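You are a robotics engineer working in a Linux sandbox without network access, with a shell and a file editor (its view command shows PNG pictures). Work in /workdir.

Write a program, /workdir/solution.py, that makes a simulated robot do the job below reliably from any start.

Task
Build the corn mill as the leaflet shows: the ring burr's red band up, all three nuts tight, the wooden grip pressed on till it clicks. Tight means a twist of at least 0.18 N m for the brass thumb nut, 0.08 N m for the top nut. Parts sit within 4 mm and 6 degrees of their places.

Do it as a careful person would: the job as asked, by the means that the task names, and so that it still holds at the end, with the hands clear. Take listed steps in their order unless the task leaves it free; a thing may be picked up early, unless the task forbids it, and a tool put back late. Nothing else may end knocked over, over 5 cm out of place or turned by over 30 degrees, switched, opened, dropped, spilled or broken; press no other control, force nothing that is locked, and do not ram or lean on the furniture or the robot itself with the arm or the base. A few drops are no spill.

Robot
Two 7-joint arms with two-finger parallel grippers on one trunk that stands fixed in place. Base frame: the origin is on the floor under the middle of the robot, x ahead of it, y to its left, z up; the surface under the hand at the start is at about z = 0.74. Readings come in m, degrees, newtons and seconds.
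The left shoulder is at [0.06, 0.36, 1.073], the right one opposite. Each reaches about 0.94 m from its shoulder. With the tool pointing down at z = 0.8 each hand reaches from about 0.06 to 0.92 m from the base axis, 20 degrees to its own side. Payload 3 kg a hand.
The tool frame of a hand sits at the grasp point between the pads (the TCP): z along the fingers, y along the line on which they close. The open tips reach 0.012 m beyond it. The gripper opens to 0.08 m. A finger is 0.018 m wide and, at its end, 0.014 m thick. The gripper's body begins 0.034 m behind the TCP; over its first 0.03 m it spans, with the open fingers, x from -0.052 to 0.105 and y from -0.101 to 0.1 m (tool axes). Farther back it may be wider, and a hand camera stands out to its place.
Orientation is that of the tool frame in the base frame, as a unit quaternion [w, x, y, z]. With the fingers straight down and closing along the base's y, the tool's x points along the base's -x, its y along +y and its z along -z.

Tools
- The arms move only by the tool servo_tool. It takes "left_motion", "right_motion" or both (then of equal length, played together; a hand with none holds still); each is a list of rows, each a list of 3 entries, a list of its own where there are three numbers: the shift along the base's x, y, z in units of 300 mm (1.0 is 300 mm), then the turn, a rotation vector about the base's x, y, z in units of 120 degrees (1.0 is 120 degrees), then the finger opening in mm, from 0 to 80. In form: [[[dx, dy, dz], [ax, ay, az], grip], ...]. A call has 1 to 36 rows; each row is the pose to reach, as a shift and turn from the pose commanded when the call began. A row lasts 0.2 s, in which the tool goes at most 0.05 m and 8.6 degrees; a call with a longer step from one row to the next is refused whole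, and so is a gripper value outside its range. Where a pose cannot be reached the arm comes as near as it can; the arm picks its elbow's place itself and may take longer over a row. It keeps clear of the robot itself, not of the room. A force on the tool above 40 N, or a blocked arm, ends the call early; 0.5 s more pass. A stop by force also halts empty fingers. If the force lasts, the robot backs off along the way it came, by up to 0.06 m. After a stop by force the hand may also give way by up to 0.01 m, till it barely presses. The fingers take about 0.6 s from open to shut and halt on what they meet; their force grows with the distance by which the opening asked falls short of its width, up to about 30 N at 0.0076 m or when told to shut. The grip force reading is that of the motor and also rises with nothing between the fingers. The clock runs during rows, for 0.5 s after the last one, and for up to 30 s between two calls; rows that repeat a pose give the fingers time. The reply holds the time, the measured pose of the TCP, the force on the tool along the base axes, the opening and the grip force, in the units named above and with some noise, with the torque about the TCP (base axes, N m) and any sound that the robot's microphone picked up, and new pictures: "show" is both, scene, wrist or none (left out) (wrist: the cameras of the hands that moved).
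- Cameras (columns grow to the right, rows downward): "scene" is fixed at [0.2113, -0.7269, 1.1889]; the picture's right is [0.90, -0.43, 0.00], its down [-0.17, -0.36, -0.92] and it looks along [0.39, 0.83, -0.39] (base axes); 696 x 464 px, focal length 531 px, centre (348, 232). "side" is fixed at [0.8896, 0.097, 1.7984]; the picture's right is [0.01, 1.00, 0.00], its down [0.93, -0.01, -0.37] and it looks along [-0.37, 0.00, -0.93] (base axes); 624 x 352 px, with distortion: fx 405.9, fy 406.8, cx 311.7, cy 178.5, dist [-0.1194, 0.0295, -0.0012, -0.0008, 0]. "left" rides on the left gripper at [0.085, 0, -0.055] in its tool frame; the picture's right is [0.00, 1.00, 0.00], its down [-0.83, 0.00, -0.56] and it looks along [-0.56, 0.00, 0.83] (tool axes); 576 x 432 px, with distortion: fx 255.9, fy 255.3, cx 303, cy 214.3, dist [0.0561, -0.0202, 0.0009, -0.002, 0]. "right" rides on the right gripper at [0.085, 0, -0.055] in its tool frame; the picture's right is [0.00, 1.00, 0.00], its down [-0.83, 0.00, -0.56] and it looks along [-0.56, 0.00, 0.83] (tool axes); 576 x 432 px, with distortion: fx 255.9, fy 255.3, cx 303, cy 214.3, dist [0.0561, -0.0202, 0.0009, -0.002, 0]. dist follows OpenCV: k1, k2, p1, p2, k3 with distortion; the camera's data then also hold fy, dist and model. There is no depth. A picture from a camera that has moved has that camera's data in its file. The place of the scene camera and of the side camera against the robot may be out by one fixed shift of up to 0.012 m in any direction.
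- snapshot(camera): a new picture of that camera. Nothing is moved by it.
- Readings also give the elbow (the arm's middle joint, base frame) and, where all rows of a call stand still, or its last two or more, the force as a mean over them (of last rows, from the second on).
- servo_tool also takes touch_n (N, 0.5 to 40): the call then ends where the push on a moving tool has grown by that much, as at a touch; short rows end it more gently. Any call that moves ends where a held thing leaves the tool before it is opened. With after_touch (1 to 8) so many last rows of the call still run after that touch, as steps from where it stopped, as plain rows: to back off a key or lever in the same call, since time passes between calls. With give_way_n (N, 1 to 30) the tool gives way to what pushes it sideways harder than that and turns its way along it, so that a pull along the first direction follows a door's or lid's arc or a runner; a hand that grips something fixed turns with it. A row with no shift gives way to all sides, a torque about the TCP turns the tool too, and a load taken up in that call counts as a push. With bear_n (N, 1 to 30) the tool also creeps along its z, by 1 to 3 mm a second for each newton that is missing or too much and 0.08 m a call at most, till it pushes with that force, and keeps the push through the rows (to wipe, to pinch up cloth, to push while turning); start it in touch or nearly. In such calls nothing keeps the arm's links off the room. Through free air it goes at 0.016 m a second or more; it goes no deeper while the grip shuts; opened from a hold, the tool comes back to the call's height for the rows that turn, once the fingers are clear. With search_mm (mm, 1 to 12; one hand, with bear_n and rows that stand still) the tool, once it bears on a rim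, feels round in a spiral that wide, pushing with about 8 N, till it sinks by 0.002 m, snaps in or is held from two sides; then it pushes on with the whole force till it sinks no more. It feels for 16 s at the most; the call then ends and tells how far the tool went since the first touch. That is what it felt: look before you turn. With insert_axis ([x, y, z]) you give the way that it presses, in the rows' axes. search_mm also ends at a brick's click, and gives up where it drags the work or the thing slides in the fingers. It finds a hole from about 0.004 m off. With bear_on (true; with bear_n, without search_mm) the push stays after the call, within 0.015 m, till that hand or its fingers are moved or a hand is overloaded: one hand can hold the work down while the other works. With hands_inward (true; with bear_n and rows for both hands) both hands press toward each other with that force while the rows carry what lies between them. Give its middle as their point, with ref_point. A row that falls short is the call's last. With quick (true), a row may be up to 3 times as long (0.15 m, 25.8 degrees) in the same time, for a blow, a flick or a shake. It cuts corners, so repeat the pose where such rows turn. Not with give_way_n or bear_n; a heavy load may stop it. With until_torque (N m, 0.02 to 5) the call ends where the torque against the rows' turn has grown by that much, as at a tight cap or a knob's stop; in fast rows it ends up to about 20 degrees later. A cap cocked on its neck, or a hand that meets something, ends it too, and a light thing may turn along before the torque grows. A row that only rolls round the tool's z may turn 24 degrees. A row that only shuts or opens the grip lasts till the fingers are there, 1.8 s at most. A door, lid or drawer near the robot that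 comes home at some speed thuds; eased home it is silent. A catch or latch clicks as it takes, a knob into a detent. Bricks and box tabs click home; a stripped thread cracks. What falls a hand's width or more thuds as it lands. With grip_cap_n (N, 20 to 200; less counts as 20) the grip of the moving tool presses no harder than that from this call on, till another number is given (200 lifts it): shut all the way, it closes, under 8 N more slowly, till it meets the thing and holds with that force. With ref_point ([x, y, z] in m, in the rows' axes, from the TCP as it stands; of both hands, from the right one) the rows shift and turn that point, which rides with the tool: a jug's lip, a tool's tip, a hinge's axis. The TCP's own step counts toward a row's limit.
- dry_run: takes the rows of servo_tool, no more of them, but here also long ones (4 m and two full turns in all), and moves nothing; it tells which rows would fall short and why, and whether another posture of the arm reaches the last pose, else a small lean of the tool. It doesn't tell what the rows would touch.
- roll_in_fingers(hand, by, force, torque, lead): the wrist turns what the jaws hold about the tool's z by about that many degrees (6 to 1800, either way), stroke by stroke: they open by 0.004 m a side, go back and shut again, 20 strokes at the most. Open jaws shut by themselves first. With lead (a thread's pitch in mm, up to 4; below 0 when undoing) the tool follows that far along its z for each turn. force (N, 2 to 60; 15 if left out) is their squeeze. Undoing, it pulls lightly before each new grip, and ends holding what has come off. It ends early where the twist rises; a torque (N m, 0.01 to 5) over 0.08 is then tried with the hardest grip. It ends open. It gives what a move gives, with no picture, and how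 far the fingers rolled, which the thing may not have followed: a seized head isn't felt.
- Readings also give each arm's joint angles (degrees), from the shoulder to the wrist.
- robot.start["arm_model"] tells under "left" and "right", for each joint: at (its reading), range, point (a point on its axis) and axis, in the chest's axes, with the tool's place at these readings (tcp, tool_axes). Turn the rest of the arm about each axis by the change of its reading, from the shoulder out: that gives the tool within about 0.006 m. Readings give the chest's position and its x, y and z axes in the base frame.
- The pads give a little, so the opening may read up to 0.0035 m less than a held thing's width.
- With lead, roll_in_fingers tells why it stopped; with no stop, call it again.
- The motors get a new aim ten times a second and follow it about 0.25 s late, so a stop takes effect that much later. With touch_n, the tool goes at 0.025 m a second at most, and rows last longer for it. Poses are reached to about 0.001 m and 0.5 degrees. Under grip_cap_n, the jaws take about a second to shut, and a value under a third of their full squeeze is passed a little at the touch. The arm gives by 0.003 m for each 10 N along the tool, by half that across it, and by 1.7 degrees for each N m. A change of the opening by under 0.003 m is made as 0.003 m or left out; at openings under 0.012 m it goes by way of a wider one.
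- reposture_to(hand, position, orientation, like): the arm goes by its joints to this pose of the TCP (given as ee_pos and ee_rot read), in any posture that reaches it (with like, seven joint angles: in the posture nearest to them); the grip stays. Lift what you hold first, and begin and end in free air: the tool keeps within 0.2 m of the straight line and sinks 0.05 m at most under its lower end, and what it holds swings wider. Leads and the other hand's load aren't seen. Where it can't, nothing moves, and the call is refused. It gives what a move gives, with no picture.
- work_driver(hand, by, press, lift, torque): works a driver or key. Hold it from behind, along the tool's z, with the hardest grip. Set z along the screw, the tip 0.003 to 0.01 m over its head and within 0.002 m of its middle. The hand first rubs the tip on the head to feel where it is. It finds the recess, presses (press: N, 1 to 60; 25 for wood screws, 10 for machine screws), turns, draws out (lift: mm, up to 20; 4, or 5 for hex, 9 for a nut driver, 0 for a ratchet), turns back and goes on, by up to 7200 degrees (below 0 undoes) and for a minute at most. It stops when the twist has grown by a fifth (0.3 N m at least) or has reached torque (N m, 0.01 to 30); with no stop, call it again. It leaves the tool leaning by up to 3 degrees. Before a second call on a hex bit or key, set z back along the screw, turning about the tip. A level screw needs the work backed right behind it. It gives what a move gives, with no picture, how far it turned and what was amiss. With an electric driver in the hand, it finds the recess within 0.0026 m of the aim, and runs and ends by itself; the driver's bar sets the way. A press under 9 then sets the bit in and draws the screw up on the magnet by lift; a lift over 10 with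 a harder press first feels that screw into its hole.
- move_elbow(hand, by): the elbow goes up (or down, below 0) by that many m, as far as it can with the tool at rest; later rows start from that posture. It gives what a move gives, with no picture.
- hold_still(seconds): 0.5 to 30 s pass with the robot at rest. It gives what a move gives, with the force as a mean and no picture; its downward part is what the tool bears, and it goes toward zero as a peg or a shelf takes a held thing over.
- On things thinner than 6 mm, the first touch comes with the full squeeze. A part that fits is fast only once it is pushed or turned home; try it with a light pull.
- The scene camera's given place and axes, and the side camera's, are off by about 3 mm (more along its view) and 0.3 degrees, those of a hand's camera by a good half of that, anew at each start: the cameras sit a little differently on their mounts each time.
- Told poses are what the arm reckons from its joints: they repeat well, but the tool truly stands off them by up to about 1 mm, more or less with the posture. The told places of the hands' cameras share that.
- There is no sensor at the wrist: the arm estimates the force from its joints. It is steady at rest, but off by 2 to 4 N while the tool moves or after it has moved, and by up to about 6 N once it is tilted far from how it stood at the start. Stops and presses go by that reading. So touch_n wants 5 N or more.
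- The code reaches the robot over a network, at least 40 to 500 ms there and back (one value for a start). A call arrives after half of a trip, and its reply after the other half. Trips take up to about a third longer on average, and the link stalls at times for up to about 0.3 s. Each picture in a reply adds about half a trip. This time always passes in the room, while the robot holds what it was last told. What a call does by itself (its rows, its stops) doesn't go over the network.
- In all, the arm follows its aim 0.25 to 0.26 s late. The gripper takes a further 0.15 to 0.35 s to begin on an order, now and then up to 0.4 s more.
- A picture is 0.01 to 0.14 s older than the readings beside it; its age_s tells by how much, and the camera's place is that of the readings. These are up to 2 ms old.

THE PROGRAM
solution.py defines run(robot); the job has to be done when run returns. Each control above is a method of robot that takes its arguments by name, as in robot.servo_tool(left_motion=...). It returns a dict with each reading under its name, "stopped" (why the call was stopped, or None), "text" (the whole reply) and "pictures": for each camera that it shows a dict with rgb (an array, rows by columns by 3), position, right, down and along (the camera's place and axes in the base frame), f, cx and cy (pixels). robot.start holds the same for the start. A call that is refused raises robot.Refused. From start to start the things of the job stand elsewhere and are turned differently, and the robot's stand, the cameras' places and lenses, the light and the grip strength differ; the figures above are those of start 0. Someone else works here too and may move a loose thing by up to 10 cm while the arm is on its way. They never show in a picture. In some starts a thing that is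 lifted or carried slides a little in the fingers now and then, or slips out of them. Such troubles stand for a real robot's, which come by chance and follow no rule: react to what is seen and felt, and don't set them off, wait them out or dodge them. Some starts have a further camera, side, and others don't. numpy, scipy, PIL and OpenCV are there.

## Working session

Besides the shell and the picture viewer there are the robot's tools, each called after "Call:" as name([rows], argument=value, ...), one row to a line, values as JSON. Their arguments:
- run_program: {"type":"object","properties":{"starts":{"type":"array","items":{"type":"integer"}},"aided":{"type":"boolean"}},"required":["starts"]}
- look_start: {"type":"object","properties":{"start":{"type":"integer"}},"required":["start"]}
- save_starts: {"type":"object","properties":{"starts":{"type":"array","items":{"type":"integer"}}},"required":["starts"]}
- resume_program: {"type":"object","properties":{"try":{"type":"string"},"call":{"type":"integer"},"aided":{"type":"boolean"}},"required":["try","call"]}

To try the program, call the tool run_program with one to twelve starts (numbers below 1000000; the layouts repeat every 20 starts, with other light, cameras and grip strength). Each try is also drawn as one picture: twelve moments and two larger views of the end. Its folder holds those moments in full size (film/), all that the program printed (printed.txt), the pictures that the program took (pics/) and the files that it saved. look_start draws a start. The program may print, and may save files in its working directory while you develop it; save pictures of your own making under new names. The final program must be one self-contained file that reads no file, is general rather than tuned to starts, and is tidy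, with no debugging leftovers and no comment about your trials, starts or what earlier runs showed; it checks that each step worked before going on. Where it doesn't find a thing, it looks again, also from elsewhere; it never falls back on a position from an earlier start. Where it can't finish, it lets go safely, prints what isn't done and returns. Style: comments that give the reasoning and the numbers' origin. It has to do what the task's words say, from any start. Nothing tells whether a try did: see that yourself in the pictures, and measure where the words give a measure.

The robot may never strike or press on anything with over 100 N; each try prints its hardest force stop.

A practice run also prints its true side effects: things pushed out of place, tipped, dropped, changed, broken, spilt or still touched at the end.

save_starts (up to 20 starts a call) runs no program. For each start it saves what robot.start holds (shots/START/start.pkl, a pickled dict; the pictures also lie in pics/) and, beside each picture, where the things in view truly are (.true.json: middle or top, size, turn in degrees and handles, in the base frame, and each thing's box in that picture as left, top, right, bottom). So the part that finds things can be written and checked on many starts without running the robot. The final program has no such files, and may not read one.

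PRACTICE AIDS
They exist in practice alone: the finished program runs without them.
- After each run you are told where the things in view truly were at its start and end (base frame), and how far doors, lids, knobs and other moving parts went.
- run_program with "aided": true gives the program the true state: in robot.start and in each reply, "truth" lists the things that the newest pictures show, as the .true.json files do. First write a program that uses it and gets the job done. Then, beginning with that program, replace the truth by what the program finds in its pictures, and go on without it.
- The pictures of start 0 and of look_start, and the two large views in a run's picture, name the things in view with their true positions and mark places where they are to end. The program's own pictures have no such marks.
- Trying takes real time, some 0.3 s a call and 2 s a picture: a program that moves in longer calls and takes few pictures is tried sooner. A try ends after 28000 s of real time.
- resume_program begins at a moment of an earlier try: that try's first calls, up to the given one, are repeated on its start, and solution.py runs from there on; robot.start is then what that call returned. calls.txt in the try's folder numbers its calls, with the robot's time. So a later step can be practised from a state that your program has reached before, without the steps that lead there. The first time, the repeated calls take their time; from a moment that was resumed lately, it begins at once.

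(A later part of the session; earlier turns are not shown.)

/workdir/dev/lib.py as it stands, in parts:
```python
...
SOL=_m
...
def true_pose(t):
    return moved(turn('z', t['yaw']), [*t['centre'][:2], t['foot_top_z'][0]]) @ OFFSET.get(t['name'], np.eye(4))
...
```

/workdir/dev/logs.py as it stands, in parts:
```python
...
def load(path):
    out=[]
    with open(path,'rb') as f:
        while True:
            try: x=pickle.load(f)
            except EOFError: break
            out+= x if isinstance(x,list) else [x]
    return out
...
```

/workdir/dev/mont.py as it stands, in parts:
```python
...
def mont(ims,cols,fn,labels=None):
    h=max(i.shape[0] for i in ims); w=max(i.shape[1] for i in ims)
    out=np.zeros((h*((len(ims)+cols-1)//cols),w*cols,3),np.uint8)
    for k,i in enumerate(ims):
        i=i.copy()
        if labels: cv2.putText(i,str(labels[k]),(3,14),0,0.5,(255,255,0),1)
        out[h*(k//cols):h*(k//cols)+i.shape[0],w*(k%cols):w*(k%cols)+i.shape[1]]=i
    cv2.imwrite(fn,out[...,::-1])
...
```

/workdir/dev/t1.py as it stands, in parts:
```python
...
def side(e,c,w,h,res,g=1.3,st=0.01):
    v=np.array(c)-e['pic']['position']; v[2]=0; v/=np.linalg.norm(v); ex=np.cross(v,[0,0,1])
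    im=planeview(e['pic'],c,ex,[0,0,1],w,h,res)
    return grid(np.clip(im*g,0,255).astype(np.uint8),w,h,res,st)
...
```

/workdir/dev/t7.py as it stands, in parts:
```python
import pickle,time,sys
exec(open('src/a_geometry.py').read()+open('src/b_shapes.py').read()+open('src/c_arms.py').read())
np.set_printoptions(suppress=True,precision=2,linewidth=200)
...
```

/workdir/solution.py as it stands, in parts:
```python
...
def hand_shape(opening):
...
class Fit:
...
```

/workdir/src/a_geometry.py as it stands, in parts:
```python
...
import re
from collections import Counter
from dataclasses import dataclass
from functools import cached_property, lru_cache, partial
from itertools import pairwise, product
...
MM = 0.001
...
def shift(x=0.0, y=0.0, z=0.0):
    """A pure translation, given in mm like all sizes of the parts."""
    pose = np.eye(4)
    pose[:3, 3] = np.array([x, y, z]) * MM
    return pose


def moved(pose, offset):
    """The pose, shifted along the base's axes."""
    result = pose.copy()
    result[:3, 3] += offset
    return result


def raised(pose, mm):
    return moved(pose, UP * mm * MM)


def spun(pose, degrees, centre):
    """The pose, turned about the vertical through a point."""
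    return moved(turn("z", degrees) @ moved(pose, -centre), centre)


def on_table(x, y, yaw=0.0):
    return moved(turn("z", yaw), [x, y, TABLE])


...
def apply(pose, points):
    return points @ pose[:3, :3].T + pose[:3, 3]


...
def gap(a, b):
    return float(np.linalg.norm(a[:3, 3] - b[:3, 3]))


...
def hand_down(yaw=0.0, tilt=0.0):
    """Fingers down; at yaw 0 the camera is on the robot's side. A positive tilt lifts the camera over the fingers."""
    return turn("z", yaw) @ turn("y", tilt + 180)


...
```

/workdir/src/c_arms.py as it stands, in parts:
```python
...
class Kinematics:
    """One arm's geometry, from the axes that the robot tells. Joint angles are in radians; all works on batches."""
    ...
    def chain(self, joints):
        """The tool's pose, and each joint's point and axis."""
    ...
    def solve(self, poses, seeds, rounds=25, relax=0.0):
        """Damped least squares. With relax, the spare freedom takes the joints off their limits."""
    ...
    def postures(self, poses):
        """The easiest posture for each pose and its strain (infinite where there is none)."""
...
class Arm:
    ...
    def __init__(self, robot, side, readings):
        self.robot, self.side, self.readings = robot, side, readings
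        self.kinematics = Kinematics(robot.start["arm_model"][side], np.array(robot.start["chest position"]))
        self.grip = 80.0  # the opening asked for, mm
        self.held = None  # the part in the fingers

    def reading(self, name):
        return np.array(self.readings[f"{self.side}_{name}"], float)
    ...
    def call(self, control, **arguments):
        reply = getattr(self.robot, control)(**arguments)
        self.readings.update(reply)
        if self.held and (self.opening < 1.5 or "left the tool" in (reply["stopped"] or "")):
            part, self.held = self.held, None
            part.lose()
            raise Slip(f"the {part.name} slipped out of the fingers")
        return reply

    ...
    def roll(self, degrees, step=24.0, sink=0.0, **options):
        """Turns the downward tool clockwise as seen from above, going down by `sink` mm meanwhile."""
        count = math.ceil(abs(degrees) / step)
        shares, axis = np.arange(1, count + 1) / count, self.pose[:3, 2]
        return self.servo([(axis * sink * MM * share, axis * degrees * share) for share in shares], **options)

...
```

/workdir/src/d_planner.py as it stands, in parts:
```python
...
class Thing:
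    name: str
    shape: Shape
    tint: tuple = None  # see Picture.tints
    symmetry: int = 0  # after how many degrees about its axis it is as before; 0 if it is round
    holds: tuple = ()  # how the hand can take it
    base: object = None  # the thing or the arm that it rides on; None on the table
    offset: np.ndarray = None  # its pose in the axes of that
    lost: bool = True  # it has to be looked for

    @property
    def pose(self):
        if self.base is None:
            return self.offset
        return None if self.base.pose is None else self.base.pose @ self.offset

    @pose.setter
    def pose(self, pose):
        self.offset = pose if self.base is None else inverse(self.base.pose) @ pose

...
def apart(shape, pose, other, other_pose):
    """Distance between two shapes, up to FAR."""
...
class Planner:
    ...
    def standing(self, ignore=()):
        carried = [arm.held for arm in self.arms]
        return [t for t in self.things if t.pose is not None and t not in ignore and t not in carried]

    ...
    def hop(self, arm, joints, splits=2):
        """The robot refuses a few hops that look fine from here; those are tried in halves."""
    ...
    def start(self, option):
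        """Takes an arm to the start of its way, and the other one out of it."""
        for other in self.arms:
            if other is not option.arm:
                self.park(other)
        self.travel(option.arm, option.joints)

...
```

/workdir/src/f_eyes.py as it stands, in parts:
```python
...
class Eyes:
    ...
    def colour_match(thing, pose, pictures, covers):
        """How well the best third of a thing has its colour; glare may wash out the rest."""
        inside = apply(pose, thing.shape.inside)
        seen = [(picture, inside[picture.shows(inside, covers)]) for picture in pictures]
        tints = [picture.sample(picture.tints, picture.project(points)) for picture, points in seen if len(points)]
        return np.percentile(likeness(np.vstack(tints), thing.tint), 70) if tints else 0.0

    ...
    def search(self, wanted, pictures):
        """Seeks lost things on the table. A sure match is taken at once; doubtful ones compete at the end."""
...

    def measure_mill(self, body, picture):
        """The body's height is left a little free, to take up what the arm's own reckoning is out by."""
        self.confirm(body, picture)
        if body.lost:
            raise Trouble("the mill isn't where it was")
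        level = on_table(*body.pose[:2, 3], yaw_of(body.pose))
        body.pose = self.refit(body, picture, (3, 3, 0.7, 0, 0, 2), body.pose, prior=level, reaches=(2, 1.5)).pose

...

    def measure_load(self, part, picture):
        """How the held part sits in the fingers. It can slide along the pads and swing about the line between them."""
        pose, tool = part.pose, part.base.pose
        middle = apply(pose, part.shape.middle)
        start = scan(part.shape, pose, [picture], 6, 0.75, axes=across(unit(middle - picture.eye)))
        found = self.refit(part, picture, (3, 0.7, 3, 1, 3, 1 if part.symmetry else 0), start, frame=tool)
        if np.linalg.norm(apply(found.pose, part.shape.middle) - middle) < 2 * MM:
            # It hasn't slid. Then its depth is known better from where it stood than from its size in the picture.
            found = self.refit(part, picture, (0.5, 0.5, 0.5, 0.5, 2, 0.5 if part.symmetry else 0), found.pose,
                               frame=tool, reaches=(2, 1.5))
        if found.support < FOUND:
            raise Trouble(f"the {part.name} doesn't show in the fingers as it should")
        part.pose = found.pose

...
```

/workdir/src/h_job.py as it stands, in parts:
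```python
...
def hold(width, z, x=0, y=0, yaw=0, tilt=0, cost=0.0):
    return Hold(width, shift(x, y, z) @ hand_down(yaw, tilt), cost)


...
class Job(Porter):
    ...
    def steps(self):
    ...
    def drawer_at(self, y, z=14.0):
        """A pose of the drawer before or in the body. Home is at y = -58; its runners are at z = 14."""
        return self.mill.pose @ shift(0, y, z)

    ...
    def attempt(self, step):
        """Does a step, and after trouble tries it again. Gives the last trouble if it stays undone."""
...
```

```bash
cd /workdir; for f in lib mock replay surveys collect short mont logs; do echo "#### $f"; cat dev/$f.py; done; grep -n "hook" -A32 proto/job1.py | head -80
```

```text
#### lib
import sys,glob,types,pickle,os
sys.path.insert(0,'/workdir/dev')
_m=types.ModuleType('sol'); sys.modules['sol']=_m
for _f in sorted(glob.glob('/workdir/src/*.py')):
    exec(compile(open(_f).read(),_f,'exec'),_m.__dict__)
globals().update({k:v for k,v in _m.__dict__.items() if not k.startswith('__')})
SOL=_m
from logs import load,rgb
from mont import mont,crop
np.set_printoptions(suppress=True,precision=2,linewidth=200)
SHAPES = {'mill body': BODY, 'meal drawer': DRAWER, 'spindle': SPINDLE, 'cone burr': CONE, 'ring burr': RING, 'copper hopper': HOPPER, 'bridge': BRIDGE,
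          'brass thumb nut': THUMB_NUT, 'spacer': SPACER, 'crank': CRANK, 'top nut': TOP_NUT, 'wooden grip': GRIP, 'peg block': PEG_BLOCK, 'mill leaflet': LEAFLET}
OFFSET = {'mill body': shift(0, 22.5), 'meal drawer': shift(0, -33), 'crank': shift(-38), 'mill leaflet': shift(0, -96.5)}
def true_pose(t):
    return moved(turn('z', t['yaw']), [*t['centre'][:2], t['foot_top_z'][0]]) @ OFFSET.get(t['name'], np.eye(4))
STARTS=[101,103,111,124,135,147,157,169,178,199]
NOMINAL=np.eye(4); NOMINAL[:3,:3]=np.array([[0,1,0],[-0.827,0,-0.5623],[-0.5623,0,0.827]]).T; NOMINAL[:3,:3]=Rotation.from_matrix(NOMINAL[:3,:3]).as_matrix(); NOMINAL[:3,3]=[0.085,0,-0.055]
def told(p):
    T=np.eye(4); T[:3,:3]=Rotation.from_matrix(np.array([p['right'],p['down'],p['along']]).T).as_matrix(); T[:3,3]=p['position']; return T
def pic(e,mount=None,held=True):
    rgb(e); p=e['pic']
    if e['hand'] not in('left','right'): return Picture(p,told(p))
    cov=[(finger_shape(round(e['w'])),e['pose'])]
    if held and e['held']: cov.append((SHAPES[e['held']],e['pose']@e['in_hand']))
    return Picture(p,e['pose']@(NOMINAL if mount is None else mount),cov)
def overlay(P,items,z=3,box=None,gain=1.0):
    """items: (shape,pose,covers)"""
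    os_=[(Outline(P,s,T,c,4),T) for s,T,c in items]
    if box is None:
        px=np.vstack([o.draw(T)[0] for o,T in os_ if len(o)]); c=(px.min(0)+px.max(0))/2; r=(px.max(0)-px.min(0)).max()/2+6
    else: c,r=np.array(box[:2]),box[2]
    if z>40: z=z/(2*r)
    im=crop(np.clip(P.rgb*gain,0,255).astype(np.uint8),c[0],c[1],r,z)
    for o,T in os_:
        if not len(o): continue
        px,n=o.draw(T); off,cl=o.find(T,2)
        for p,a,b in zip(px,off,cl):
            q=((p-(c-r))*z+(z-1)/2)
            cv2.circle(im,tuple(np.rint(q*16).astype(int)),18,(0,255,0) if b>0.4 and abs(a)<0.7 else (255,0,255),-1,cv2.LINE_AA,4)
    return im
#### mock
"""kinematic mock of the robot for checking plans"""
import pickle,sys,os,numpy as np,time
class Refused(Exception): pass
def make(G,start):
    L=pickle.load(open('/workdir/dev/layouts.pkl','rb'))[start]
    s=pickle.load(open('/workdir/shots/%d/start.pkl'%start,'rb'))
    R=G['Rotation']
    class Robot:
        def __init__(self):
            self.start=s; self.Refused=Refused; self.t=0; self.n=0
            s['truth']=[dict(name=n,centre=list(c),size=list(z),yaw=y,tilt=0,foot_top_z=[0.746 if n=='spindle' else 0.74,0]) for n,c,z,y in L]
            self.K={h:G['Kinematics'](s['arm_model'][h],np.array(s['chest position'])) for h in('left','right')}
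            self.q={h:np.radians(s[h+'_joint angles']) for h in self.K}; self.w={h:0.08 for h in self.K}
        def reply(self,text=''):
            r=dict(t=round(self.t,1),text=text,stopped=None,truth=[],pictures={'left':None,'right':None,'scene':None})
            for h in self.K:
                T=self.K[h].chain(self.q[h])[0][0]
                r.update({h+'_ee_pos':T[:3,3],h+'_ee_rot':np.roll(R.from_matrix(T[:3,:3]).as_quat(),1),h+'_joint angles':np.degrees(self.q[h]),h+'_gripper_width':self.w[h],h+'_gripper_force':0,h+'_contact_force':[0,0,0],h+'_torque':[0,0,0]})
            return r
        def snapshot(self,camera): self.t+=0.3; return self.reply()
        def roll_in_fingers(self,**k): return self.reply('twist')
        def reposture_to(self,hand,position,orientation,like): self.q[hand]=np.radians(like); self.t+=2.5; return self.reply()
        def servo_tool(self,**k):
            text=''
            for h in self.K:
                if h+'_motion' in k:
                    T0=self.K[h].chain(self.q[h])[0][0]
                    for d,a,g in k[h+'_motion']:
                        T=T0.copy(); T[:3,3]+=np.array(d)*.3; T[:3,:3]=R.from_rotvec(np.array(a)*120,degrees=True).as_matrix()@T0[:3,:3]
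                        q,ok=self.K[h].solve(T[None],self.q[h][None],6); self.q[h]=q[0]; self.t+=.2; self.w[h]=(g if g>0 else G["WIDTH"][0])/1000
                        if not ok[0]: text='OUT OF REACH'
            self.t+=.5
            return self.reply(text)
    return Robot()
if __name__=='__main__':
    src=open('/workdir/solution.py').read()
    for st in map(int,sys.argv[1:]):
        os.makedirs('/tmp/mock/%d'%st,exist_ok=True); os.chdir('/tmp/mock/%d'%st)
        import types; m=types.ModuleType('sol'); sys.modules['sol']=m; G=m.__dict__; exec(compile(src,'/workdir/solution.py','exec'),G)
        t=time.time(); r=make(G,st); G['run'](r); print(st,'sim',round(r.t),'cpu',round(time.time()-t))
#### replay
"""replays the aided logs through the Eyes' routines"""
from refine import *
import time,collections
TINT={'mill leaflet':((0.07,-0.10),360),'mill body':((0.34,-0.28),360),'meal drawer':((0.27,-0.42),360),'peg block':((0.24,-0.35),90),'copper hopper':((0.52,-0.45),0),'bridge':((-0.22,-0.21),180),'crank':((0.86,-0.13),360),
 'brass thumb nut':((0.28,-0.97),0),'wooden grip':((0.26,-0.39),0),'ring burr':((0.03,-0.04),0),'cone burr':((0.01,-0.02),0),'spacer':((0.04,-0.09),0),'top nut':((0.04,-0.05),0),'spindle':((0.02,-0.03),30)}
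class FakeArm:
    pass
def world(s,e):
    E=Eyes.__new__(Eyes); E.things=[]; E.table=np.array([[0.2,-0.6],[0.95,0.6]]); arm=FakeArm(); arm.pose=e['pose']; held=None
    for n,T in e['guess']:
        if n not in TINT or n=='mill leaflet': continue
        t=Thing(n,SHAPES[n],*TINT[n],offset=T.copy(),lost=False); E.things.append(t)
    body=next(t for t in E.things if t.name=='mill body'); E.posts=[Thing('post',POST,base=body,offset=shift(x,0,85)) for x in(-64,64)]; E.things+=E.posts
    if e['held']:
        held=min([t for t in E.things if t.name==e['held']],key=lambda t:0); held.base=arm; held.offset=e['in_hand']
    return E,held
def truth_of(e,t):
    c=apply(t.pose,t.shape.middle); ts=[x for x in e['truth'] if x['name']==t.name]
    return min(ts,key=lambda x:np.linalg.norm(x['centre']-c)) if ts else None
#### surveys
from refine import *
import time
KIT=[('mill leaflet',(0.07,-0.10),360),('mill body',(0.34,-0.28),360),('meal drawer',(0.27,-0.42),360),('peg block',(0.24,-0.35),90),('copper hopper',(0.52,-0.45),0),('bridge',(-0.22,-0.21),180),('crank',(0.86,-0.13),360),
 ('brass thumb nut',(0.28,-0.97),0),('brass thumb nut',(0.28,-0.97),0),('wooden grip',(0.26,-0.39),0),('ring burr',(0.03,-0.04),0),('cone burr',(0.01,-0.02),0),('spacer',(0.04,-0.09),0),('top nut',(0.04,-0.05),0)]
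LAY=pickle.load(open('/workdir/dev/layouts.pkl','rb'))
class A: pass
def survey(s):
    E=Eyes.__new__(Eyes); E.mounts={}
    if s<200:
        L=load('/workdir/runs/009_start%d/log.pkl'%s)[:5]; P=[getpic(s,e) for e in L]
    else:
        L=load(glob.glob('/workdir/runs/*_start%d/log.pkl'%s)[0]); P=[]
        L=[e for e in L if e['tag'] in('start','survey')][:6]
        for h in('left','right'):
            a=A(); es=[e for e in L if e['hand']==h]; a.opening=es[0]['w']
            for e in es: rgb(e)
            E.mounts[a]=inverse(es[0]['pose'])@told(es[0]['pic'])
            E.calibrate(a,[e['pic'] for e in es]); P+=[E.develop(a,e['pic'],e['pose']) for e in es[1:]]
    truth=[(n,true_pose(dict(name=n,centre=c,yaw=y,foot_top_z=[.74]))) for n,c,z,y in LAY[s%20]]
    if s%20 in(3,13): truth.append(('mill leaflet',true_pose(dict(name='mill leaflet',centre=[0.85,-0.059] if s%20==3 else [0.906,-0.11],yaw=-88 if s%20==3 else -97,foot_top_z=[.74]))))
    return E,P,truth
if __name__=='__main__':
  for s in map(int,sys.argv[1:]):
    t0=time.time(); E,P,truth=survey(s); 
    things=[Thing(n,SHAPES[n],t,y) for n,t,y in KIT]; E.things=things; bare,viewed=map_table(P); E.table=find_table(bare,viewed); out=[]; tt=[time.time()-t0]
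    M=[]; m0=E.measure
    def measure(t,*a): f=m0(t,*a); M.append((f,t)); return f
    E.measure=measure
    rough=find_leaflet(bare,E.table); things[0].pose=E.measure(things[0],rough,P,9,(-1.5,0,1.5)).pose; tt.append(time.time()-t0)
    E.search(things[1:],P); tt.append(time.time()-t0)
    for t in things:
            def err(T): return min([(gap(T,x)/MM,wrap(yaw_of(T)-yaw_of(x),t.symmetry) if t.symmetry else 0) for n,x in truth if n==t.name] or [(0,0)])
            m=[f for f,x in M if x is t]; good=[f.support for f in m if err(f.pose)[0]<8 and abs(err(f.pose)[1])<5]; bad=[f.support for f in m if not(err(f.pose)[0]<8 and abs(err(f.pose)[1])<5)]
            ok=t.pose is not None and err(t.pose)[0]<8 and abs(err(t.pose)[1])<5
            if t is things[0]: out.append('r%.0f'%err(rough)[0])
            out.append('%s%s %.0f%s(%s)'%('' if ok else '**',t.name.split()[-1][:3] if 'burr' not in t.name and 'nut' not in t.name else t.name[:3],100*max(good or [0]),'/%.0f'%(100*max(bad)) if bad else '','-' if t.pose is None else '%.0f'%err(t.pose)[0]))
    print(s,E.table.T.ravel(),np.diff([0]+tt).round(),' '.join(out),flush=True)
#### collect

# ---- data collection (development only)
import pickle
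def run(robot):
    readings=dict(robot.start); arms=[Arm(robot,s,readings) for s in('left','right')]
    def log(arm,tag,shot):
        pic=dict(shot); pic['png']=cv2.imencode('.png',pic.pop('rgb'))[1]
        with open('log.pkl','ab') as f: pickle.dump(dict(tag=tag,pic=pic,pose=arm.pose,w=arm.opening,hand=arm.side,truth=readings.get('truth'),held=None,in_hand=None),f)
    for arm in arms: log(arm,'start',robot.start['pictures'][arm.side])
    for x,y,z,tilt in((0.45,0.28,1.18,40),(0.56,0.22,1.2,15)):
        for arm,sign in zip(arms,(1,-1)):
            pose=moved(hand_down(0,tilt),[x,y*sign,z])@shift(-85,0,55)
            arm.reposture(arm.kinematics.postures([pose])[0][0])
        for arm in arms:
            arm.call('hold_still',seconds=0.5)
            log(arm,'survey',arm.call('snapshot',camera=arm.side)['pictures'][arm.side])
#### short
import sys,re
for l in open(sys.argv[1]):
    l=l.rstrip().replace('np.float64','').replace('array','')
    l=re.sub(r'\[\s+','[',l); l=re.sub(r'\s+\]',']',l); l=re.sub(r'  +',' ',l)
    l=l.replace("stopped in row","STOP").replace("the force on the tool changed by as much as was asked; the commanded pose now lies on the row's line, as far along as the tool got","touch")
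    if '-q' in sys.argv: l=re.sub(r' q \[.*?\]','',l); l=re.sub(r' T \[.*?\]','',l)
    print(l)
#### mont
import pickle,sys,cv2,numpy as np
def mont(ims,cols,fn,labels=None):
    h=max(i.shape[0] for i in ims); w=max(i.shape[1] for i in ims)
    out=np.zeros((h*((len(ims)+cols-1)//cols),w*cols,3),np.uint8)
    for k,i in enumerate(ims):
        i=i.copy()
        if labels: cv2.putText(i,str(labels[k]),(3,14),0,0.5,(255,255,0),1)
        out[h*(k//cols):h*(k//cols)+i.shape[0],w*(k%cols):w*(k%cols)+i.shape[1]]=i
    cv2.imwrite(fn,out[...,::-1])
def crop(rgb,cx,cy,r,z,rot=False,gain=1):
    M=np.array([[z,0,-z*(cx-r)+ (z-1)/2],[0,z,-z*(cy-r)+(z-1)/2]],float)
    o=cv2.warpAffine(rgb,M,(int(2*r*z),int(2*r*z)),flags=cv2.INTER_CUBIC)
    o=np.clip(o*float(gain),0,255).astype(np.uint8)
    return cv2.rotate(o,cv2.ROTATE_180) if rot else o
#### logs
import pickle,cv2,numpy as np
def load(path):
    out=[]
    with open(path,'rb') as f:
        while True:
            try: x=pickle.load(f)
            except EOFError: break
            out+= x if isinstance(x,list) else [x]
    return out
def rgb(e):
    p=e['pic']
    if 'rgb' not in p: p['rgb']=cv2.imdecode(p['png'],cv2.IMREAD_COLOR)
    return p['rgb']
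```

```bash
cd /workdir; ls runs | head -80 | tr '\n' ' '; grep -rh "heard" runs/*/notes.txt runs/*/printed.txt 2>/dev/null | sed 's/.*heard/heard/' | cut -c1-100 | sort | uniq -c | sort -rn | head; head -12 runs/008_start0/calls.txt; python -c "
import pickle
s=pickle.load(open('shots/0/start.pkl','rb')); print(s.keys()); print(s['text'][:1500])"; sed -n 1,60p proto/job1.py | cut -c1-260
```

```text
002_start16 003_start4 004_start7 005_start15 006_start15 007_start0 007_start1 007_start10 007_start13 007_start2 007_start3 007_start5 007_start8 008_start0 008_start11 009_start101 009_start103 009_start111 009_start124 009_start135 009_start147 009_start157 009_start169 009_start178 009_start199 010_start0 011_start0 012_start0 013_start17 014_start0 015_start200 015_start201 015_start202 015_start203 015_start204 015_start205 015_start206 015_start207 015_start208 015_start209 016_start210 016_start212 016_start213 016_start214 016_start216       1 heard: snap']
1 3.8 s reposture_to
2 5.3 s servo_tool
3 8.2 s reposture_to
4 8.4 s snapshot
5 9.5 s servo_tool
6 9.7 s snapshot
7 11.6 s servo_tool
8 12.5 s servo_tool
9 14.4 s servo_tool
10 14.6 s snapshot
11 16.1 s servo_tool
12 16.3 s snapshot
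dict_keys(['stopped', 'text', 't', 'left_ee_pos', 'left_ee_rot', 'left_contact_force', 'left_torque', 'left_gripper_width', 'left_gripper_force', 'left_joint angles', 'left_elbow', 'right_ee_pos', 'right_ee_rot', 'right_contact_force', 'right_torque', 'right_gripper_width', 'right_gripper_force', 'right_joint angles', 'right_elbow', 'chest position', 'chest axes', 'pictures', 'arm_model'])
t: 0.0
left_ee_pos: [0.576, 0.2936, 1.0409]
left_ee_rot: [0.0, 0.0, 1.0, 0.0]
left_contact_force: [0.0, 0.0, 0.0]
left_torque: [0.0, 0.0, 0.0]
left_gripper_width: 0.0801
left_gripper_force: 0.0
left_joint angles: [4.7, -2.8, 2.7, 126.5, 0.2, 56.3, 7.2]
left_elbow: [0.126, 0.351, 1.393]
right_ee_pos: [0.5159, -0.1948, 1.1162]
right_ee_rot: [0.0, 0.0, 1.0, 0.0]
right_contact_force: [0.0, 0.0, 0.0]
right_torque: [0.0, 0.0, 0.0]
right_gripper_width: 0.0801
right_gripper_force: 0.0
right_joint angles: [12.1, -12.7, 7.3, 125.9, 1.7, 66.7, 18.5]
right_elbow: [0.0679, -0.3478, 1.3992]
chest position: [0.0, 0.0001, 1.073]
chest axes: [[1.0, 0.0, 0.0], [0.0, 1.0, 0.0], [0.0, 0.0, 1.0]]

# ---------------------------------------------------------------- prototype (aided)
import pickle, time, os
np.set_printoptions(suppress=True, precision=4, linewidth=200)
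NOTE = open('notes.txt', 'w')
def note(*a): print(*a, file=NOTE, flush=True)
STD = ('t:', 'chest', 'left_', 'right_', 'left joints', 'right joints')
CALLS = [0]
_call = Arm.call
def call(self, control, **a):
    t0 = time.time()
    try:
        r = _call(self, control, **a)
    except Exception as e:
        note('REFUSED', control, e); raise
    CALLS[0] += 1
    note('#%d' % CALLS[0], control[:5], self.side, {k: v for k, v in a.items() if 'motion' not in k and k not in ('hand', 'position', 'orientation', 'like')} or '', 't', r['t'], '(%.1f)' % (time.time() - t0), 'p', self.reading('ee_pos'), 'F', self.reading('con
         'q', self.reading('joint angles').round().astype(int), [l for l in r['text'].split('\n') if not l.startswith(STD)] or '')
    return r
Arm.call = call
SHAPES = {'mill body': BODY, 'meal drawer': DRAWER, 'spindle': SPINDLE, 'cone burr': CONE, 'ring burr': RING, 'copper hopper': HOPPER, 'bridge': BRIDGE,
          'brass thumb nut': THUMB_NUT, 'spacer': SPACER, 'crank': CRANK, 'top nut': TOP_NUT, 'wooden grip': GRIP, 'peg block': PEG_BLOCK, 'mill leaflet': LEAFLET}
OFFSET = {'mill body': shift(0, 22.5), 'meal drawer': shift(0, -33), 'crank': shift(-38), 'mill leaflet': shift(0, -96.5) @ LEAFLET_SLOPE}
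def true_pose(t):
    return moved(turn('z', t['yaw']), [*t['centre'][:2], t['foot_top_z'][0]]) @ OFFSET.get(t['name'], np.eye(4))
LOG = []; WIDTH = [0]

@dataclass
class Hold:
    tool: np.ndarray
    width: float
    short: float = 0.0
    cost: float = 0.0

def hold(z, width, x=0, y=0, yaw=0, tilt=0, short=0, cost=0):
    return Hold(shift(x, y, z) @ hand_down(yaw, tilt), width, short, cost)

_route = Planner.route
def route(self, arm, goal):
    t0 = time.time(); r = _route(self, arm, goal)
    if r is None:
        for q in (arm.joints, goal):
            tool = arm.kinematics.chain(q)[0][0]
            note('NOROUTE', np.degrees(q).round(), tool[:3, 3], self.link_room(arm, q), self.other_arm_room(arm, q), self.travel_room(arm, q))
    else: note('route %d hops %.1fs' % (len(r), time.time() - t0))
    return r
Planner.route = route
class Job:
    def __init__(self, robot):
        self.robot = robot
        self.readings = dict(robot.start)
        if 'arm_model' not in robot.start:
            robot.start['arm_model'] = pickle.load(open('/workdir/shots/0/start.pkl', 'rb'))['arm_model']
        self.arms = [Arm(robot, s, self.readings) for s in ('left', 'right')]
        self.things = []
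        self.planner = Planner(self.arms, self.things)
        self.truth = robot.start.get('truth', [])
        if robot.start['t'] > 1:
            for c in ('scene', 'side'): self.truth = self.truth + robot.snapshot(camera=c)['truth']
        for t in self.truth:
```

```bash
cd /workdir; python - <<'E'
import re
def sub(f,a,b,n=1):
    s=open(f).read(); assert s.count(a)>=1,(f,a); open(f,'w').write(s.replace(a,b) if n==0 else s.replace(a,b,n))
sub('src/a_geometry.py','from collections import Counter\n','from collections import Counter\nfrom contextlib import suppress\n')
sub('src/c_arms.py','''        self.held = None  # the part in the fingers
''','''        self.held = None  # the part in the fingers
        self.clicked = False  # the microphone picked up a snap
''')
sub('src/c_arms.py','''        self.readings.update(reply)
''','''        self.readings.update(reply)
        self.clicked |= bool(re.search("heard.*(snap|click)", reply["text"]))
''')
sub('src/d_planner.py','''    lost: bool = True  # it has to be looked for

''','''
    def __post_init__(self):
        self.lost = self.offset is None  # it has to be looked for
        self.stand = self.base  # what it is put back on; None for the table

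''')
sub('src/f_eyes.py','''        """How well the best third of a thing has its colour; glare may wash out the rest."""
''','''        """How well the best third of a thing has its colour; glare may wash out the rest."""
        if thing.tint is None:
            return 1.0
''')
E
cat > dev/build.sh <<'E'
#!/bin/sh
cd /workdir
cat src/*.py > solution.py
[ "$1" = dev ] && cat dev/hooks.py >> solution.py
python -m py_compile solution.py && wc -l solution.py
E
chmod +x dev/build.sh
cat > dev/mock.py <<'E'
"""kinematic mock of the robot with stubbed eyes, for checking plans"""
import os
os.environ['OMP_NUM_THREADS']=os.environ['OPENBLAS_NUM_THREADS']='1'
from lib import *
import time,traceback
G=SOL
class Refused(Exception): pass
LAY=pickle.load(open('/workdir/dev/layouts.pkl','rb'))
NAME={'meal drawer':'drawer','copper hopper':'hopper','brass thumb nut':'thumb nut','wooden grip':'grip','mill leaflet':'leaflet'}
class Robot:
    def __init__(self,st):
        self.start=s=pickle.load(open('/workdir/shots/%d/start.pkl'%(st%20),'rb')); self.Refused=Refused; self.t=0; self.n=0
        self.K={h:Kinematics(s['arm_model'][h],np.array(s['chest position'])) for h in('left','right')}
        self.q={h:np.radians(s[h+'_joint angles']) for h in self.K}; self.w={h:0.08 for h in self.K}; self.job=None; self.worst={}
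    def reply(self,text=''):
        r=dict(t=round(self.t,1),text=text,stopped=None,pictures={'left':None,'right':None,'scene':None}); self.n+=1
        for h in self.K:
            T=self.K[h].chain(self.q[h])[0][0]
            r.update({h+'_ee_pos':T[:3,3],h+'_ee_rot':np.roll(Rotation.from_matrix(T[:3,:3]).as_quat(),1),h+'_joint angles':np.degrees(self.q[h]),h+'_gripper_width':self.w[h],h+'_gripper_force':0,h+'_contact_force':[0,0,0],h+'_torque':[0,0,0]})
        return r
    def where(self): return '>'.join(f.name for f in traceback.extract_stack() if '/src/' in f.filename and f.name not in('call','servo','attempt','move','put','run'))
    def check(self,h):
        J=self.job; arm=next(a for a in J.arms if a.side==h); T=self.K[h].chain(self.q[h])[0][0]
        for t in J.planner.standing([self.target]):
            d=apart(hand_shape(round(self.w[h]*1000)),T,t.shape,t.pose)/MM
            if d<1: self.warn('hand-'+t.name,d)
            if arm.held and t.root is not J.mill and t is not arm.held.stand:
                d=apart(arm.held.shape,T@arm.held.offset,t.shape,t.pose)/MM
                if d<1: self.warn('load-'+t.name,d)
    target=None
    def warn(self,what,d):
        k=(what,self.where(),self.target and self.target.name); self.worst[k]=min(self.worst.get(k,99),d)
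    def snapshot(self,camera): self.t+=0.3; return self.reply()
    def hold_still(self,seconds): self.t+=seconds; return self.reply()
    def roll_in_fingers(self,**k): self.target.offset=shift(z=65); return self.reply('rose to the torque')
    def reposture_to(self,hand,position,orientation,like): self.q[hand]=np.radians(like); self.t+=2.5; return self.reply()
    def servo_tool(self,**k):
        text='heard: snap' if k.get('bear_n') else ''
        for h in self.K:
            if h+'_motion' in k:
                T0=self.K[h].chain(self.q[h])[0][0]; last=(np.zeros(3),np.zeros(3))
                assert len(k[h+'_motion'])<=36
                for i,(d,a,g) in enumerate(k[h+'_motion']):
                    assert np.linalg.norm(np.array(d)-last[0])*.3<=0.05 and np.linalg.norm(np.array(a)-last[1])*120<=24.001; last=(d,a)
                    T=T0.copy(); T[:3,3]+=np.array(d)*.3; T[:3,:3]=Rotation.from_rotvec(np.array(a)*120,degrees=True).as_matrix()@T0[:3,:3]
                    q,ok=self.K[h].solve(T[None],self.q[h][None],8); self.q[h]=q[0]; self.t+=.2; self.w[h]=(g if g>0 else self.width)/1000
                    if not ok[0]: self.warn('reach',-gap(self.K[h].chain(q)[0][0],T)/MM)
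                    if i%3==0 or i==len(k[h+'_motion'])-1: self.check(h)
        self.t+=.5
        return self.reply(text)
def mock(st,upto=99,verbose=False):
    r=Robot(st); J=Job(r); r.job=J; E=J.eyes; ev=[]
    def survey(leaflet,wall):
        L=list(LAY[st%20]); rng=np.random.default_rng(st)
        if st%20 in(3,13): L.append(('mill leaflet',[0.85,-0.059] if st%20==3 else [0.906,-0.11],0,-88 if st%20==3 else -97))
        for n,c,z,y in L:
            if n=='spindle': continue
            t=next(t for t in J.things if t.name==NAME.get(n,n) and t.lost); t.pose=true_pose(dict(name=n,centre=c,yaw=y,foot_top_z=[.74])); t.lost=False
        back=leaflet.pose[0,3]+0.0965+0.14; E.table=np.array([[back-0.7,-0.6],[back,0.6]]); wall.pose=on_table(back,0); wall.lost=False
        for arm,sign in zip(J.arms,(1,-1)):
            tool=moved(hand_down(0,15),[0.56,0.22*sign,1.2])@shift(-85,0,55); J.planner.hop(arm,arm.kinematics.postures([tool])[0][0])
    J.survey=survey
    E.look=lambda arm:None
    for n in('confirm','review','measure_mill','measure_load','search'): setattr(E,n,lambda *a,**k:None)
    E.measure_pin=lambda *a:True
    E.measure=lambda thing,pose,*a:Fit(pose,1,100)
    E.measure_rise=lambda part,picture,way:Fit(raised(part.pose,4) if 'nut' in part.name and abs(way[2]-0.006)<1e-6 else J.drawer_at(-58) if part is J.drawer else part.pose,1,100)
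    def crank(c,p):
        if r.target is J.top_nut and 'tighten' in r.where():
            J.top_nut.offset=shift(z=130); c.pose=spun(c.pose,-90,c.pose[:3,3])
    E.measure_crank=crank
    s0=J.surround
    def surround(part,hold,option):
        r.target=part; r.width=hold.width
        if verbose or option.cost>6: ev.append('%s:%s%.0f'%(part.name,option.arm.side[0],option.cost))
        s0(part,hold,option)
    J.surround=surround
    a0=J.set_aside
    def aside(part,*a,**k): ev.append('ASIDE:'+part.name); a0(part,*a,**k)
    J.set_aside=aside
    p0=J.plan
    def plan(part,*a):
        p=p0(part,*a)
        if p is None: ev.append('NOPLAN:'+part.name)
        elif p.place.cost>6 or verbose: ev.append('>%s:%.0f'%(part.name,p.place.cost))
        return p
    J.plan=plan
    G.print=lambda *a:ev.append('['+' '.join(a)+']')
    t0=time.time()
    for k,(name,step) in enumerate(list(J.steps())[:upto]):
        if J.attempt(step): ev.append('FAILED '+name); break
    else: J.attempt(J.clear_hands)
    print(st,'sim %d calls %d cpu %d'%(r.t,r.n,time.time()-t0),' '.join(ev))
    for k,d in r.worst.items(): print('    %.1f'%d,*k)
    sys.stdout.flush()
    return J
if __name__=='__main__':
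    for st in map(int,sys.argv[1:]): mock(st)
E
cd dev; timeout 500 python mock.py 4 2>&1 | tail -30
```

```text
4 sim 436 calls 268 cpu 44 
```

```bash
cd /workdir/dev; (timeout 560 python mock.py 0 1 2 3 5 6 7 8 9 > /tmp/m1.txt 2>&1 &  timeout 560 python mock.py 10 11 12 13 14 15 16 17 18 19 > /tmp/m2.txt 2>&1; wait); cat /tmp/m1.txt /tmp/m2.txt | cut -c1-500
```

```text
0 sim 441 calls 270 cpu 50 
1 sim 437 calls 269 cpu 65 
2 sim 330 calls 192 cpu 64 >drawer:16 ASIDE:thumb nut NOPLAN:crank ASIDE:crank [Trouble: no hand gets at the crank.] NOPLAN:crank ASIDE:crank [Trouble: no hand gets at the crank.] NOPLAN:crank ASIDE:crank [Trouble: no hand gets at the crank.] NOPLAN:crank ASIDE:crank [Trouble: no hand gets at the crank.] NOPLAN:crank ASIDE:crank [Trouble: no hand gets at the crank.] NOPLAN:crank ASIDE:crank [Trouble: no hand gets at the crank.] NOPLAN:crank ASIDE:crank [Trouble: no hand gets at the crank.] NOPLA
3 sim 197 calls 106 cpu 32 >drawer:15 ASIDE:spacer NOPLAN:bridge ASIDE:bridge [Trouble: no hand gets at the bridge.] NOPLAN:bridge ASIDE:bridge [Trouble: no hand gets at the bridge.] NOPLAN:bridge ASIDE:bridge [Trouble: no hand gets at the bridge.] NOPLAN:bridge ASIDE:bridge [Trouble: no hand gets at the bridge.] NOPLAN:bridge ASIDE:bridge [Trouble: no hand gets at the bridge.] NOPLAN:bridge ASIDE:bridge [Trouble: no hand gets at the bridge.] NOPLAN:bridge ASIDE:bridge [Trouble: no hand gets at 
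5 sim 166 calls 90 cpu 23 NOPLAN:bridge ASIDE:bridge [Trouble: no hand gets at the bridge.] NOPLAN:bridge ASIDE:bridge [Trouble: no hand gets at the bridge.] NOPLAN:bridge ASIDE:bridge [Trouble: no hand gets at the bridge.] NOPLAN:bridge ASIDE:bridge [Trouble: no hand gets at the bridge.] NOPLAN:bridge ASIDE:bridge [Trouble: no hand gets at the bridge.] NOPLAN:bridge ASIDE:bridge [Trouble: no hand gets at the bridge.] NOPLAN:bridge ASIDE:bridge [Trouble: no hand gets at the bridge.] NOPLAN:bridg
6 sim 182 calls 97 cpu 22 NOPLAN:bridge ASIDE:bridge [Trouble: no hand gets at the bridge.] NOPLAN:bridge ASIDE:bridge [Trouble: no hand gets at the bridge.] NOPLAN:bridge ASIDE:bridge [Trouble: no hand gets at the bridge.] NOPLAN:bridge ASIDE:bridge [Trouble: no hand gets at the bridge.] NOPLAN:bridge ASIDE:bridge [Trouble: no hand gets at the bridge.] NOPLAN:bridge ASIDE:bridge [Trouble: no hand gets at the bridge.] NOPLAN:bridge ASIDE:bridge [Trouble: no hand gets at the bridge.] NOPLAN:bridg
7 sim 462 calls 282 cpu 56 >drawer:15 ASIDE:grip
8 sim 353 calls 208 cpu 65 >drawer:17 ASIDE:crank NOPLAN:top nut ASIDE:top nut [Trouble: no hand gets at the top nut.] NOPLAN:top nut ASIDE:top nut [Trouble: no hand gets at the top nut.] NOPLAN:top nut ASIDE:top nut [Trouble: no hand gets at the top nut.] NOPLAN:top nut ASIDE:top nut [Trouble: no hand gets at the top nut.] NOPLAN:top nut ASIDE:top nut [Trouble: no hand gets at the top nut.] NOPLAN:top nut ASIDE:top nut [Trouble: no hand gets at the top nut.] NOPLAN:top nut ASIDE:top nut [Troubl
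9 sim 793 calls 465 cpu 108 NOPLAN:drawer ASIDE:drawer NOPLAN:drawer ASIDE:drawer NOPLAN:drawer ASIDE:drawer NOPLAN:drawer ASIDE:drawer NOPLAN:drawer ASIDE:drawer [Trouble: no hand can fit the drawer.] NOPLAN:drawer ASIDE:drawer NOPLAN:drawer ASIDE:drawer NOPLAN:drawer ASIDE:drawer NOPLAN:drawer ASIDE:drawer NOPLAN:drawer ASIDE:drawer [Trouble: no hand can fit the drawer.] NOPLAN:drawer ASIDE:drawer NOPLAN:drawer ASIDE:drawer NOPLAN:drawer ASIDE:drawer NOPLAN:drawer ASIDE:drawer NOPLAN:drawer AS
10 sim 463 calls 283 cpu 63 ASIDE:hopper [Trouble: there is no place to put the hopper down.]
11 sim 434 calls 267 cpu 65 
12 sim 321 calls 184 cpu 69 NOPLAN:cone burr ASIDE:cone burr NOPLAN:spacer ASIDE:spacer [Trouble: no hand gets at the spacer.] NOPLAN:spacer ASIDE:spacer [Trouble: no hand gets at the spacer.] NOPLAN:spacer ASIDE:spacer [Trouble: no hand gets at the spacer.] NOPLAN:spacer ASIDE:spacer [Trouble: no hand gets at the spacer.] NOPLAN:spacer ASIDE:spacer [Trouble: no hand gets at the spacer.] NOPLAN:spacer ASIDE:spacer [Trouble: no hand gets at the spacer.] NOPLAN:spacer ASIDE:spacer [Trouble: no han
13 sim 178 calls 95 cpu 28 >ring burr:6 NOPLAN:bridge ASIDE:bridge [Trouble: no hand gets at the bridge.] NOPLAN:bridge ASIDE:bridge [Trouble: no hand gets at the bridge.] NOPLAN:bridge ASIDE:bridge [Trouble: no hand gets at the bridge.] NOPLAN:bridge ASIDE:bridge [Trouble: no hand gets at the bridge.] NOPLAN:bridge ASIDE:bridge [Trouble: no hand gets at the bridge.] NOPLAN:bridge ASIDE:bridge [Trouble: no hand gets at the bridge.] NOPLAN:bridge ASIDE:bridge [Trouble: no hand gets at the bridge.
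14 sim 184 calls 98 cpu 23 NOPLAN:bridge ASIDE:bridge [Trouble: no hand gets at the bridge.] NOPLAN:bridge ASIDE:bridge [Trouble: no hand gets at the bridge.] NOPLAN:bridge ASIDE:bridge [Trouble: no hand gets at the bridge.] NOPLAN:bridge ASIDE:bridge [Trouble: no hand gets at the bridge.] NOPLAN:bridge ASIDE:bridge [Trouble: no hand gets at the bridge.] NOPLAN:bridge ASIDE:bridge [Trouble: no hand gets at the bridge.] NOPLAN:bridge ASIDE:bridge [Trouble: no hand gets at the bridge.] NOPLAN:brid
15 sim 480 calls 289 cpu 50 >drawer:15 ASIDE:top nut
16 sim 476 calls 288 cpu 68 >drawer:16 ASIDE:crank
17 sim 441 calls 270 cpu 63 crank:r7
18 sim 475 calls 287 cpu 72 >drawer:16 ASIDE:top nut
```

```bash
cd /workdir/dev; cat > top.py <<'E'
from mock import *
def world(st):
    r=Robot(st); J=Job(r); r.job=J
    L=list(LAY[st%20])
    if st%20 in(3,13): L.append(('mill leaflet',[0.85,-0.059] if st%20==3 else [0.906,-0.11],0,-88 if st%20==3 else -97))
    for n,c,z,y in L:
        if n=='spindle': continue
        t=next(t for t in J.things if t.name==NAME.get(n,n) and t.lost); t.pose=true_pose(dict(name=n,centre=c,yaw=y,foot_top_z=[.74])); t.lost=False
    back=J.leaflet.pose[0,3]+0.0965+0.14; J.eyes.table=np.array([[back-0.7,-0.6],[back,0.6]]); J.wall.pose=on_table(back,0); J.wall.lost=False
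    return J
def draw(J,label,mark=None,k=420):
    im=np.full((int(.85*k),int(1.2*k),3),235,np.uint8)
    def px(p): return np.rint(np.c_[(0.6-p[:,1])*k,(1.05-p[:,0])*k]).astype(np.int32)
    for t in J.things:
        if t is J.wall or t.pose is None: continue
        for h in t.shape.hulls:
            cv2.polylines(im,[cv2.convexHull(px(apply(t.pose,h)))],True,(255,0,0) if t.name==mark else (0,0,0),1,cv2.LINE_AA)
        if t.base is None: cv2.putText(im,t.name[:2] if t.name[0]!='t' else t.name[:3],tuple(px(t.pose[None,:3,3])[0]+[7,-5]),0,.35,(0,0,220),1,cv2.LINE_AA)
    cv2.putText(im,label,(5,15),0,.5,(200,0,0),1); cv2.rectangle(im,(0,0),im.shape[1::-1],(0,0,0))
    return im
if __name__=='__main__':
    mont([draw(world(s),str(s),m) for s,m in((2,'crank'),(3,'bridge'),(5,'bridge'),(6,'bridge'),(13,'bridge'),(14,'bridge'),(8,'top nut'),(12,'spacer'),(9,'peg block'))],3,'/workdir/v/top.png')
E
python top.py
```

```text
(no output)
```

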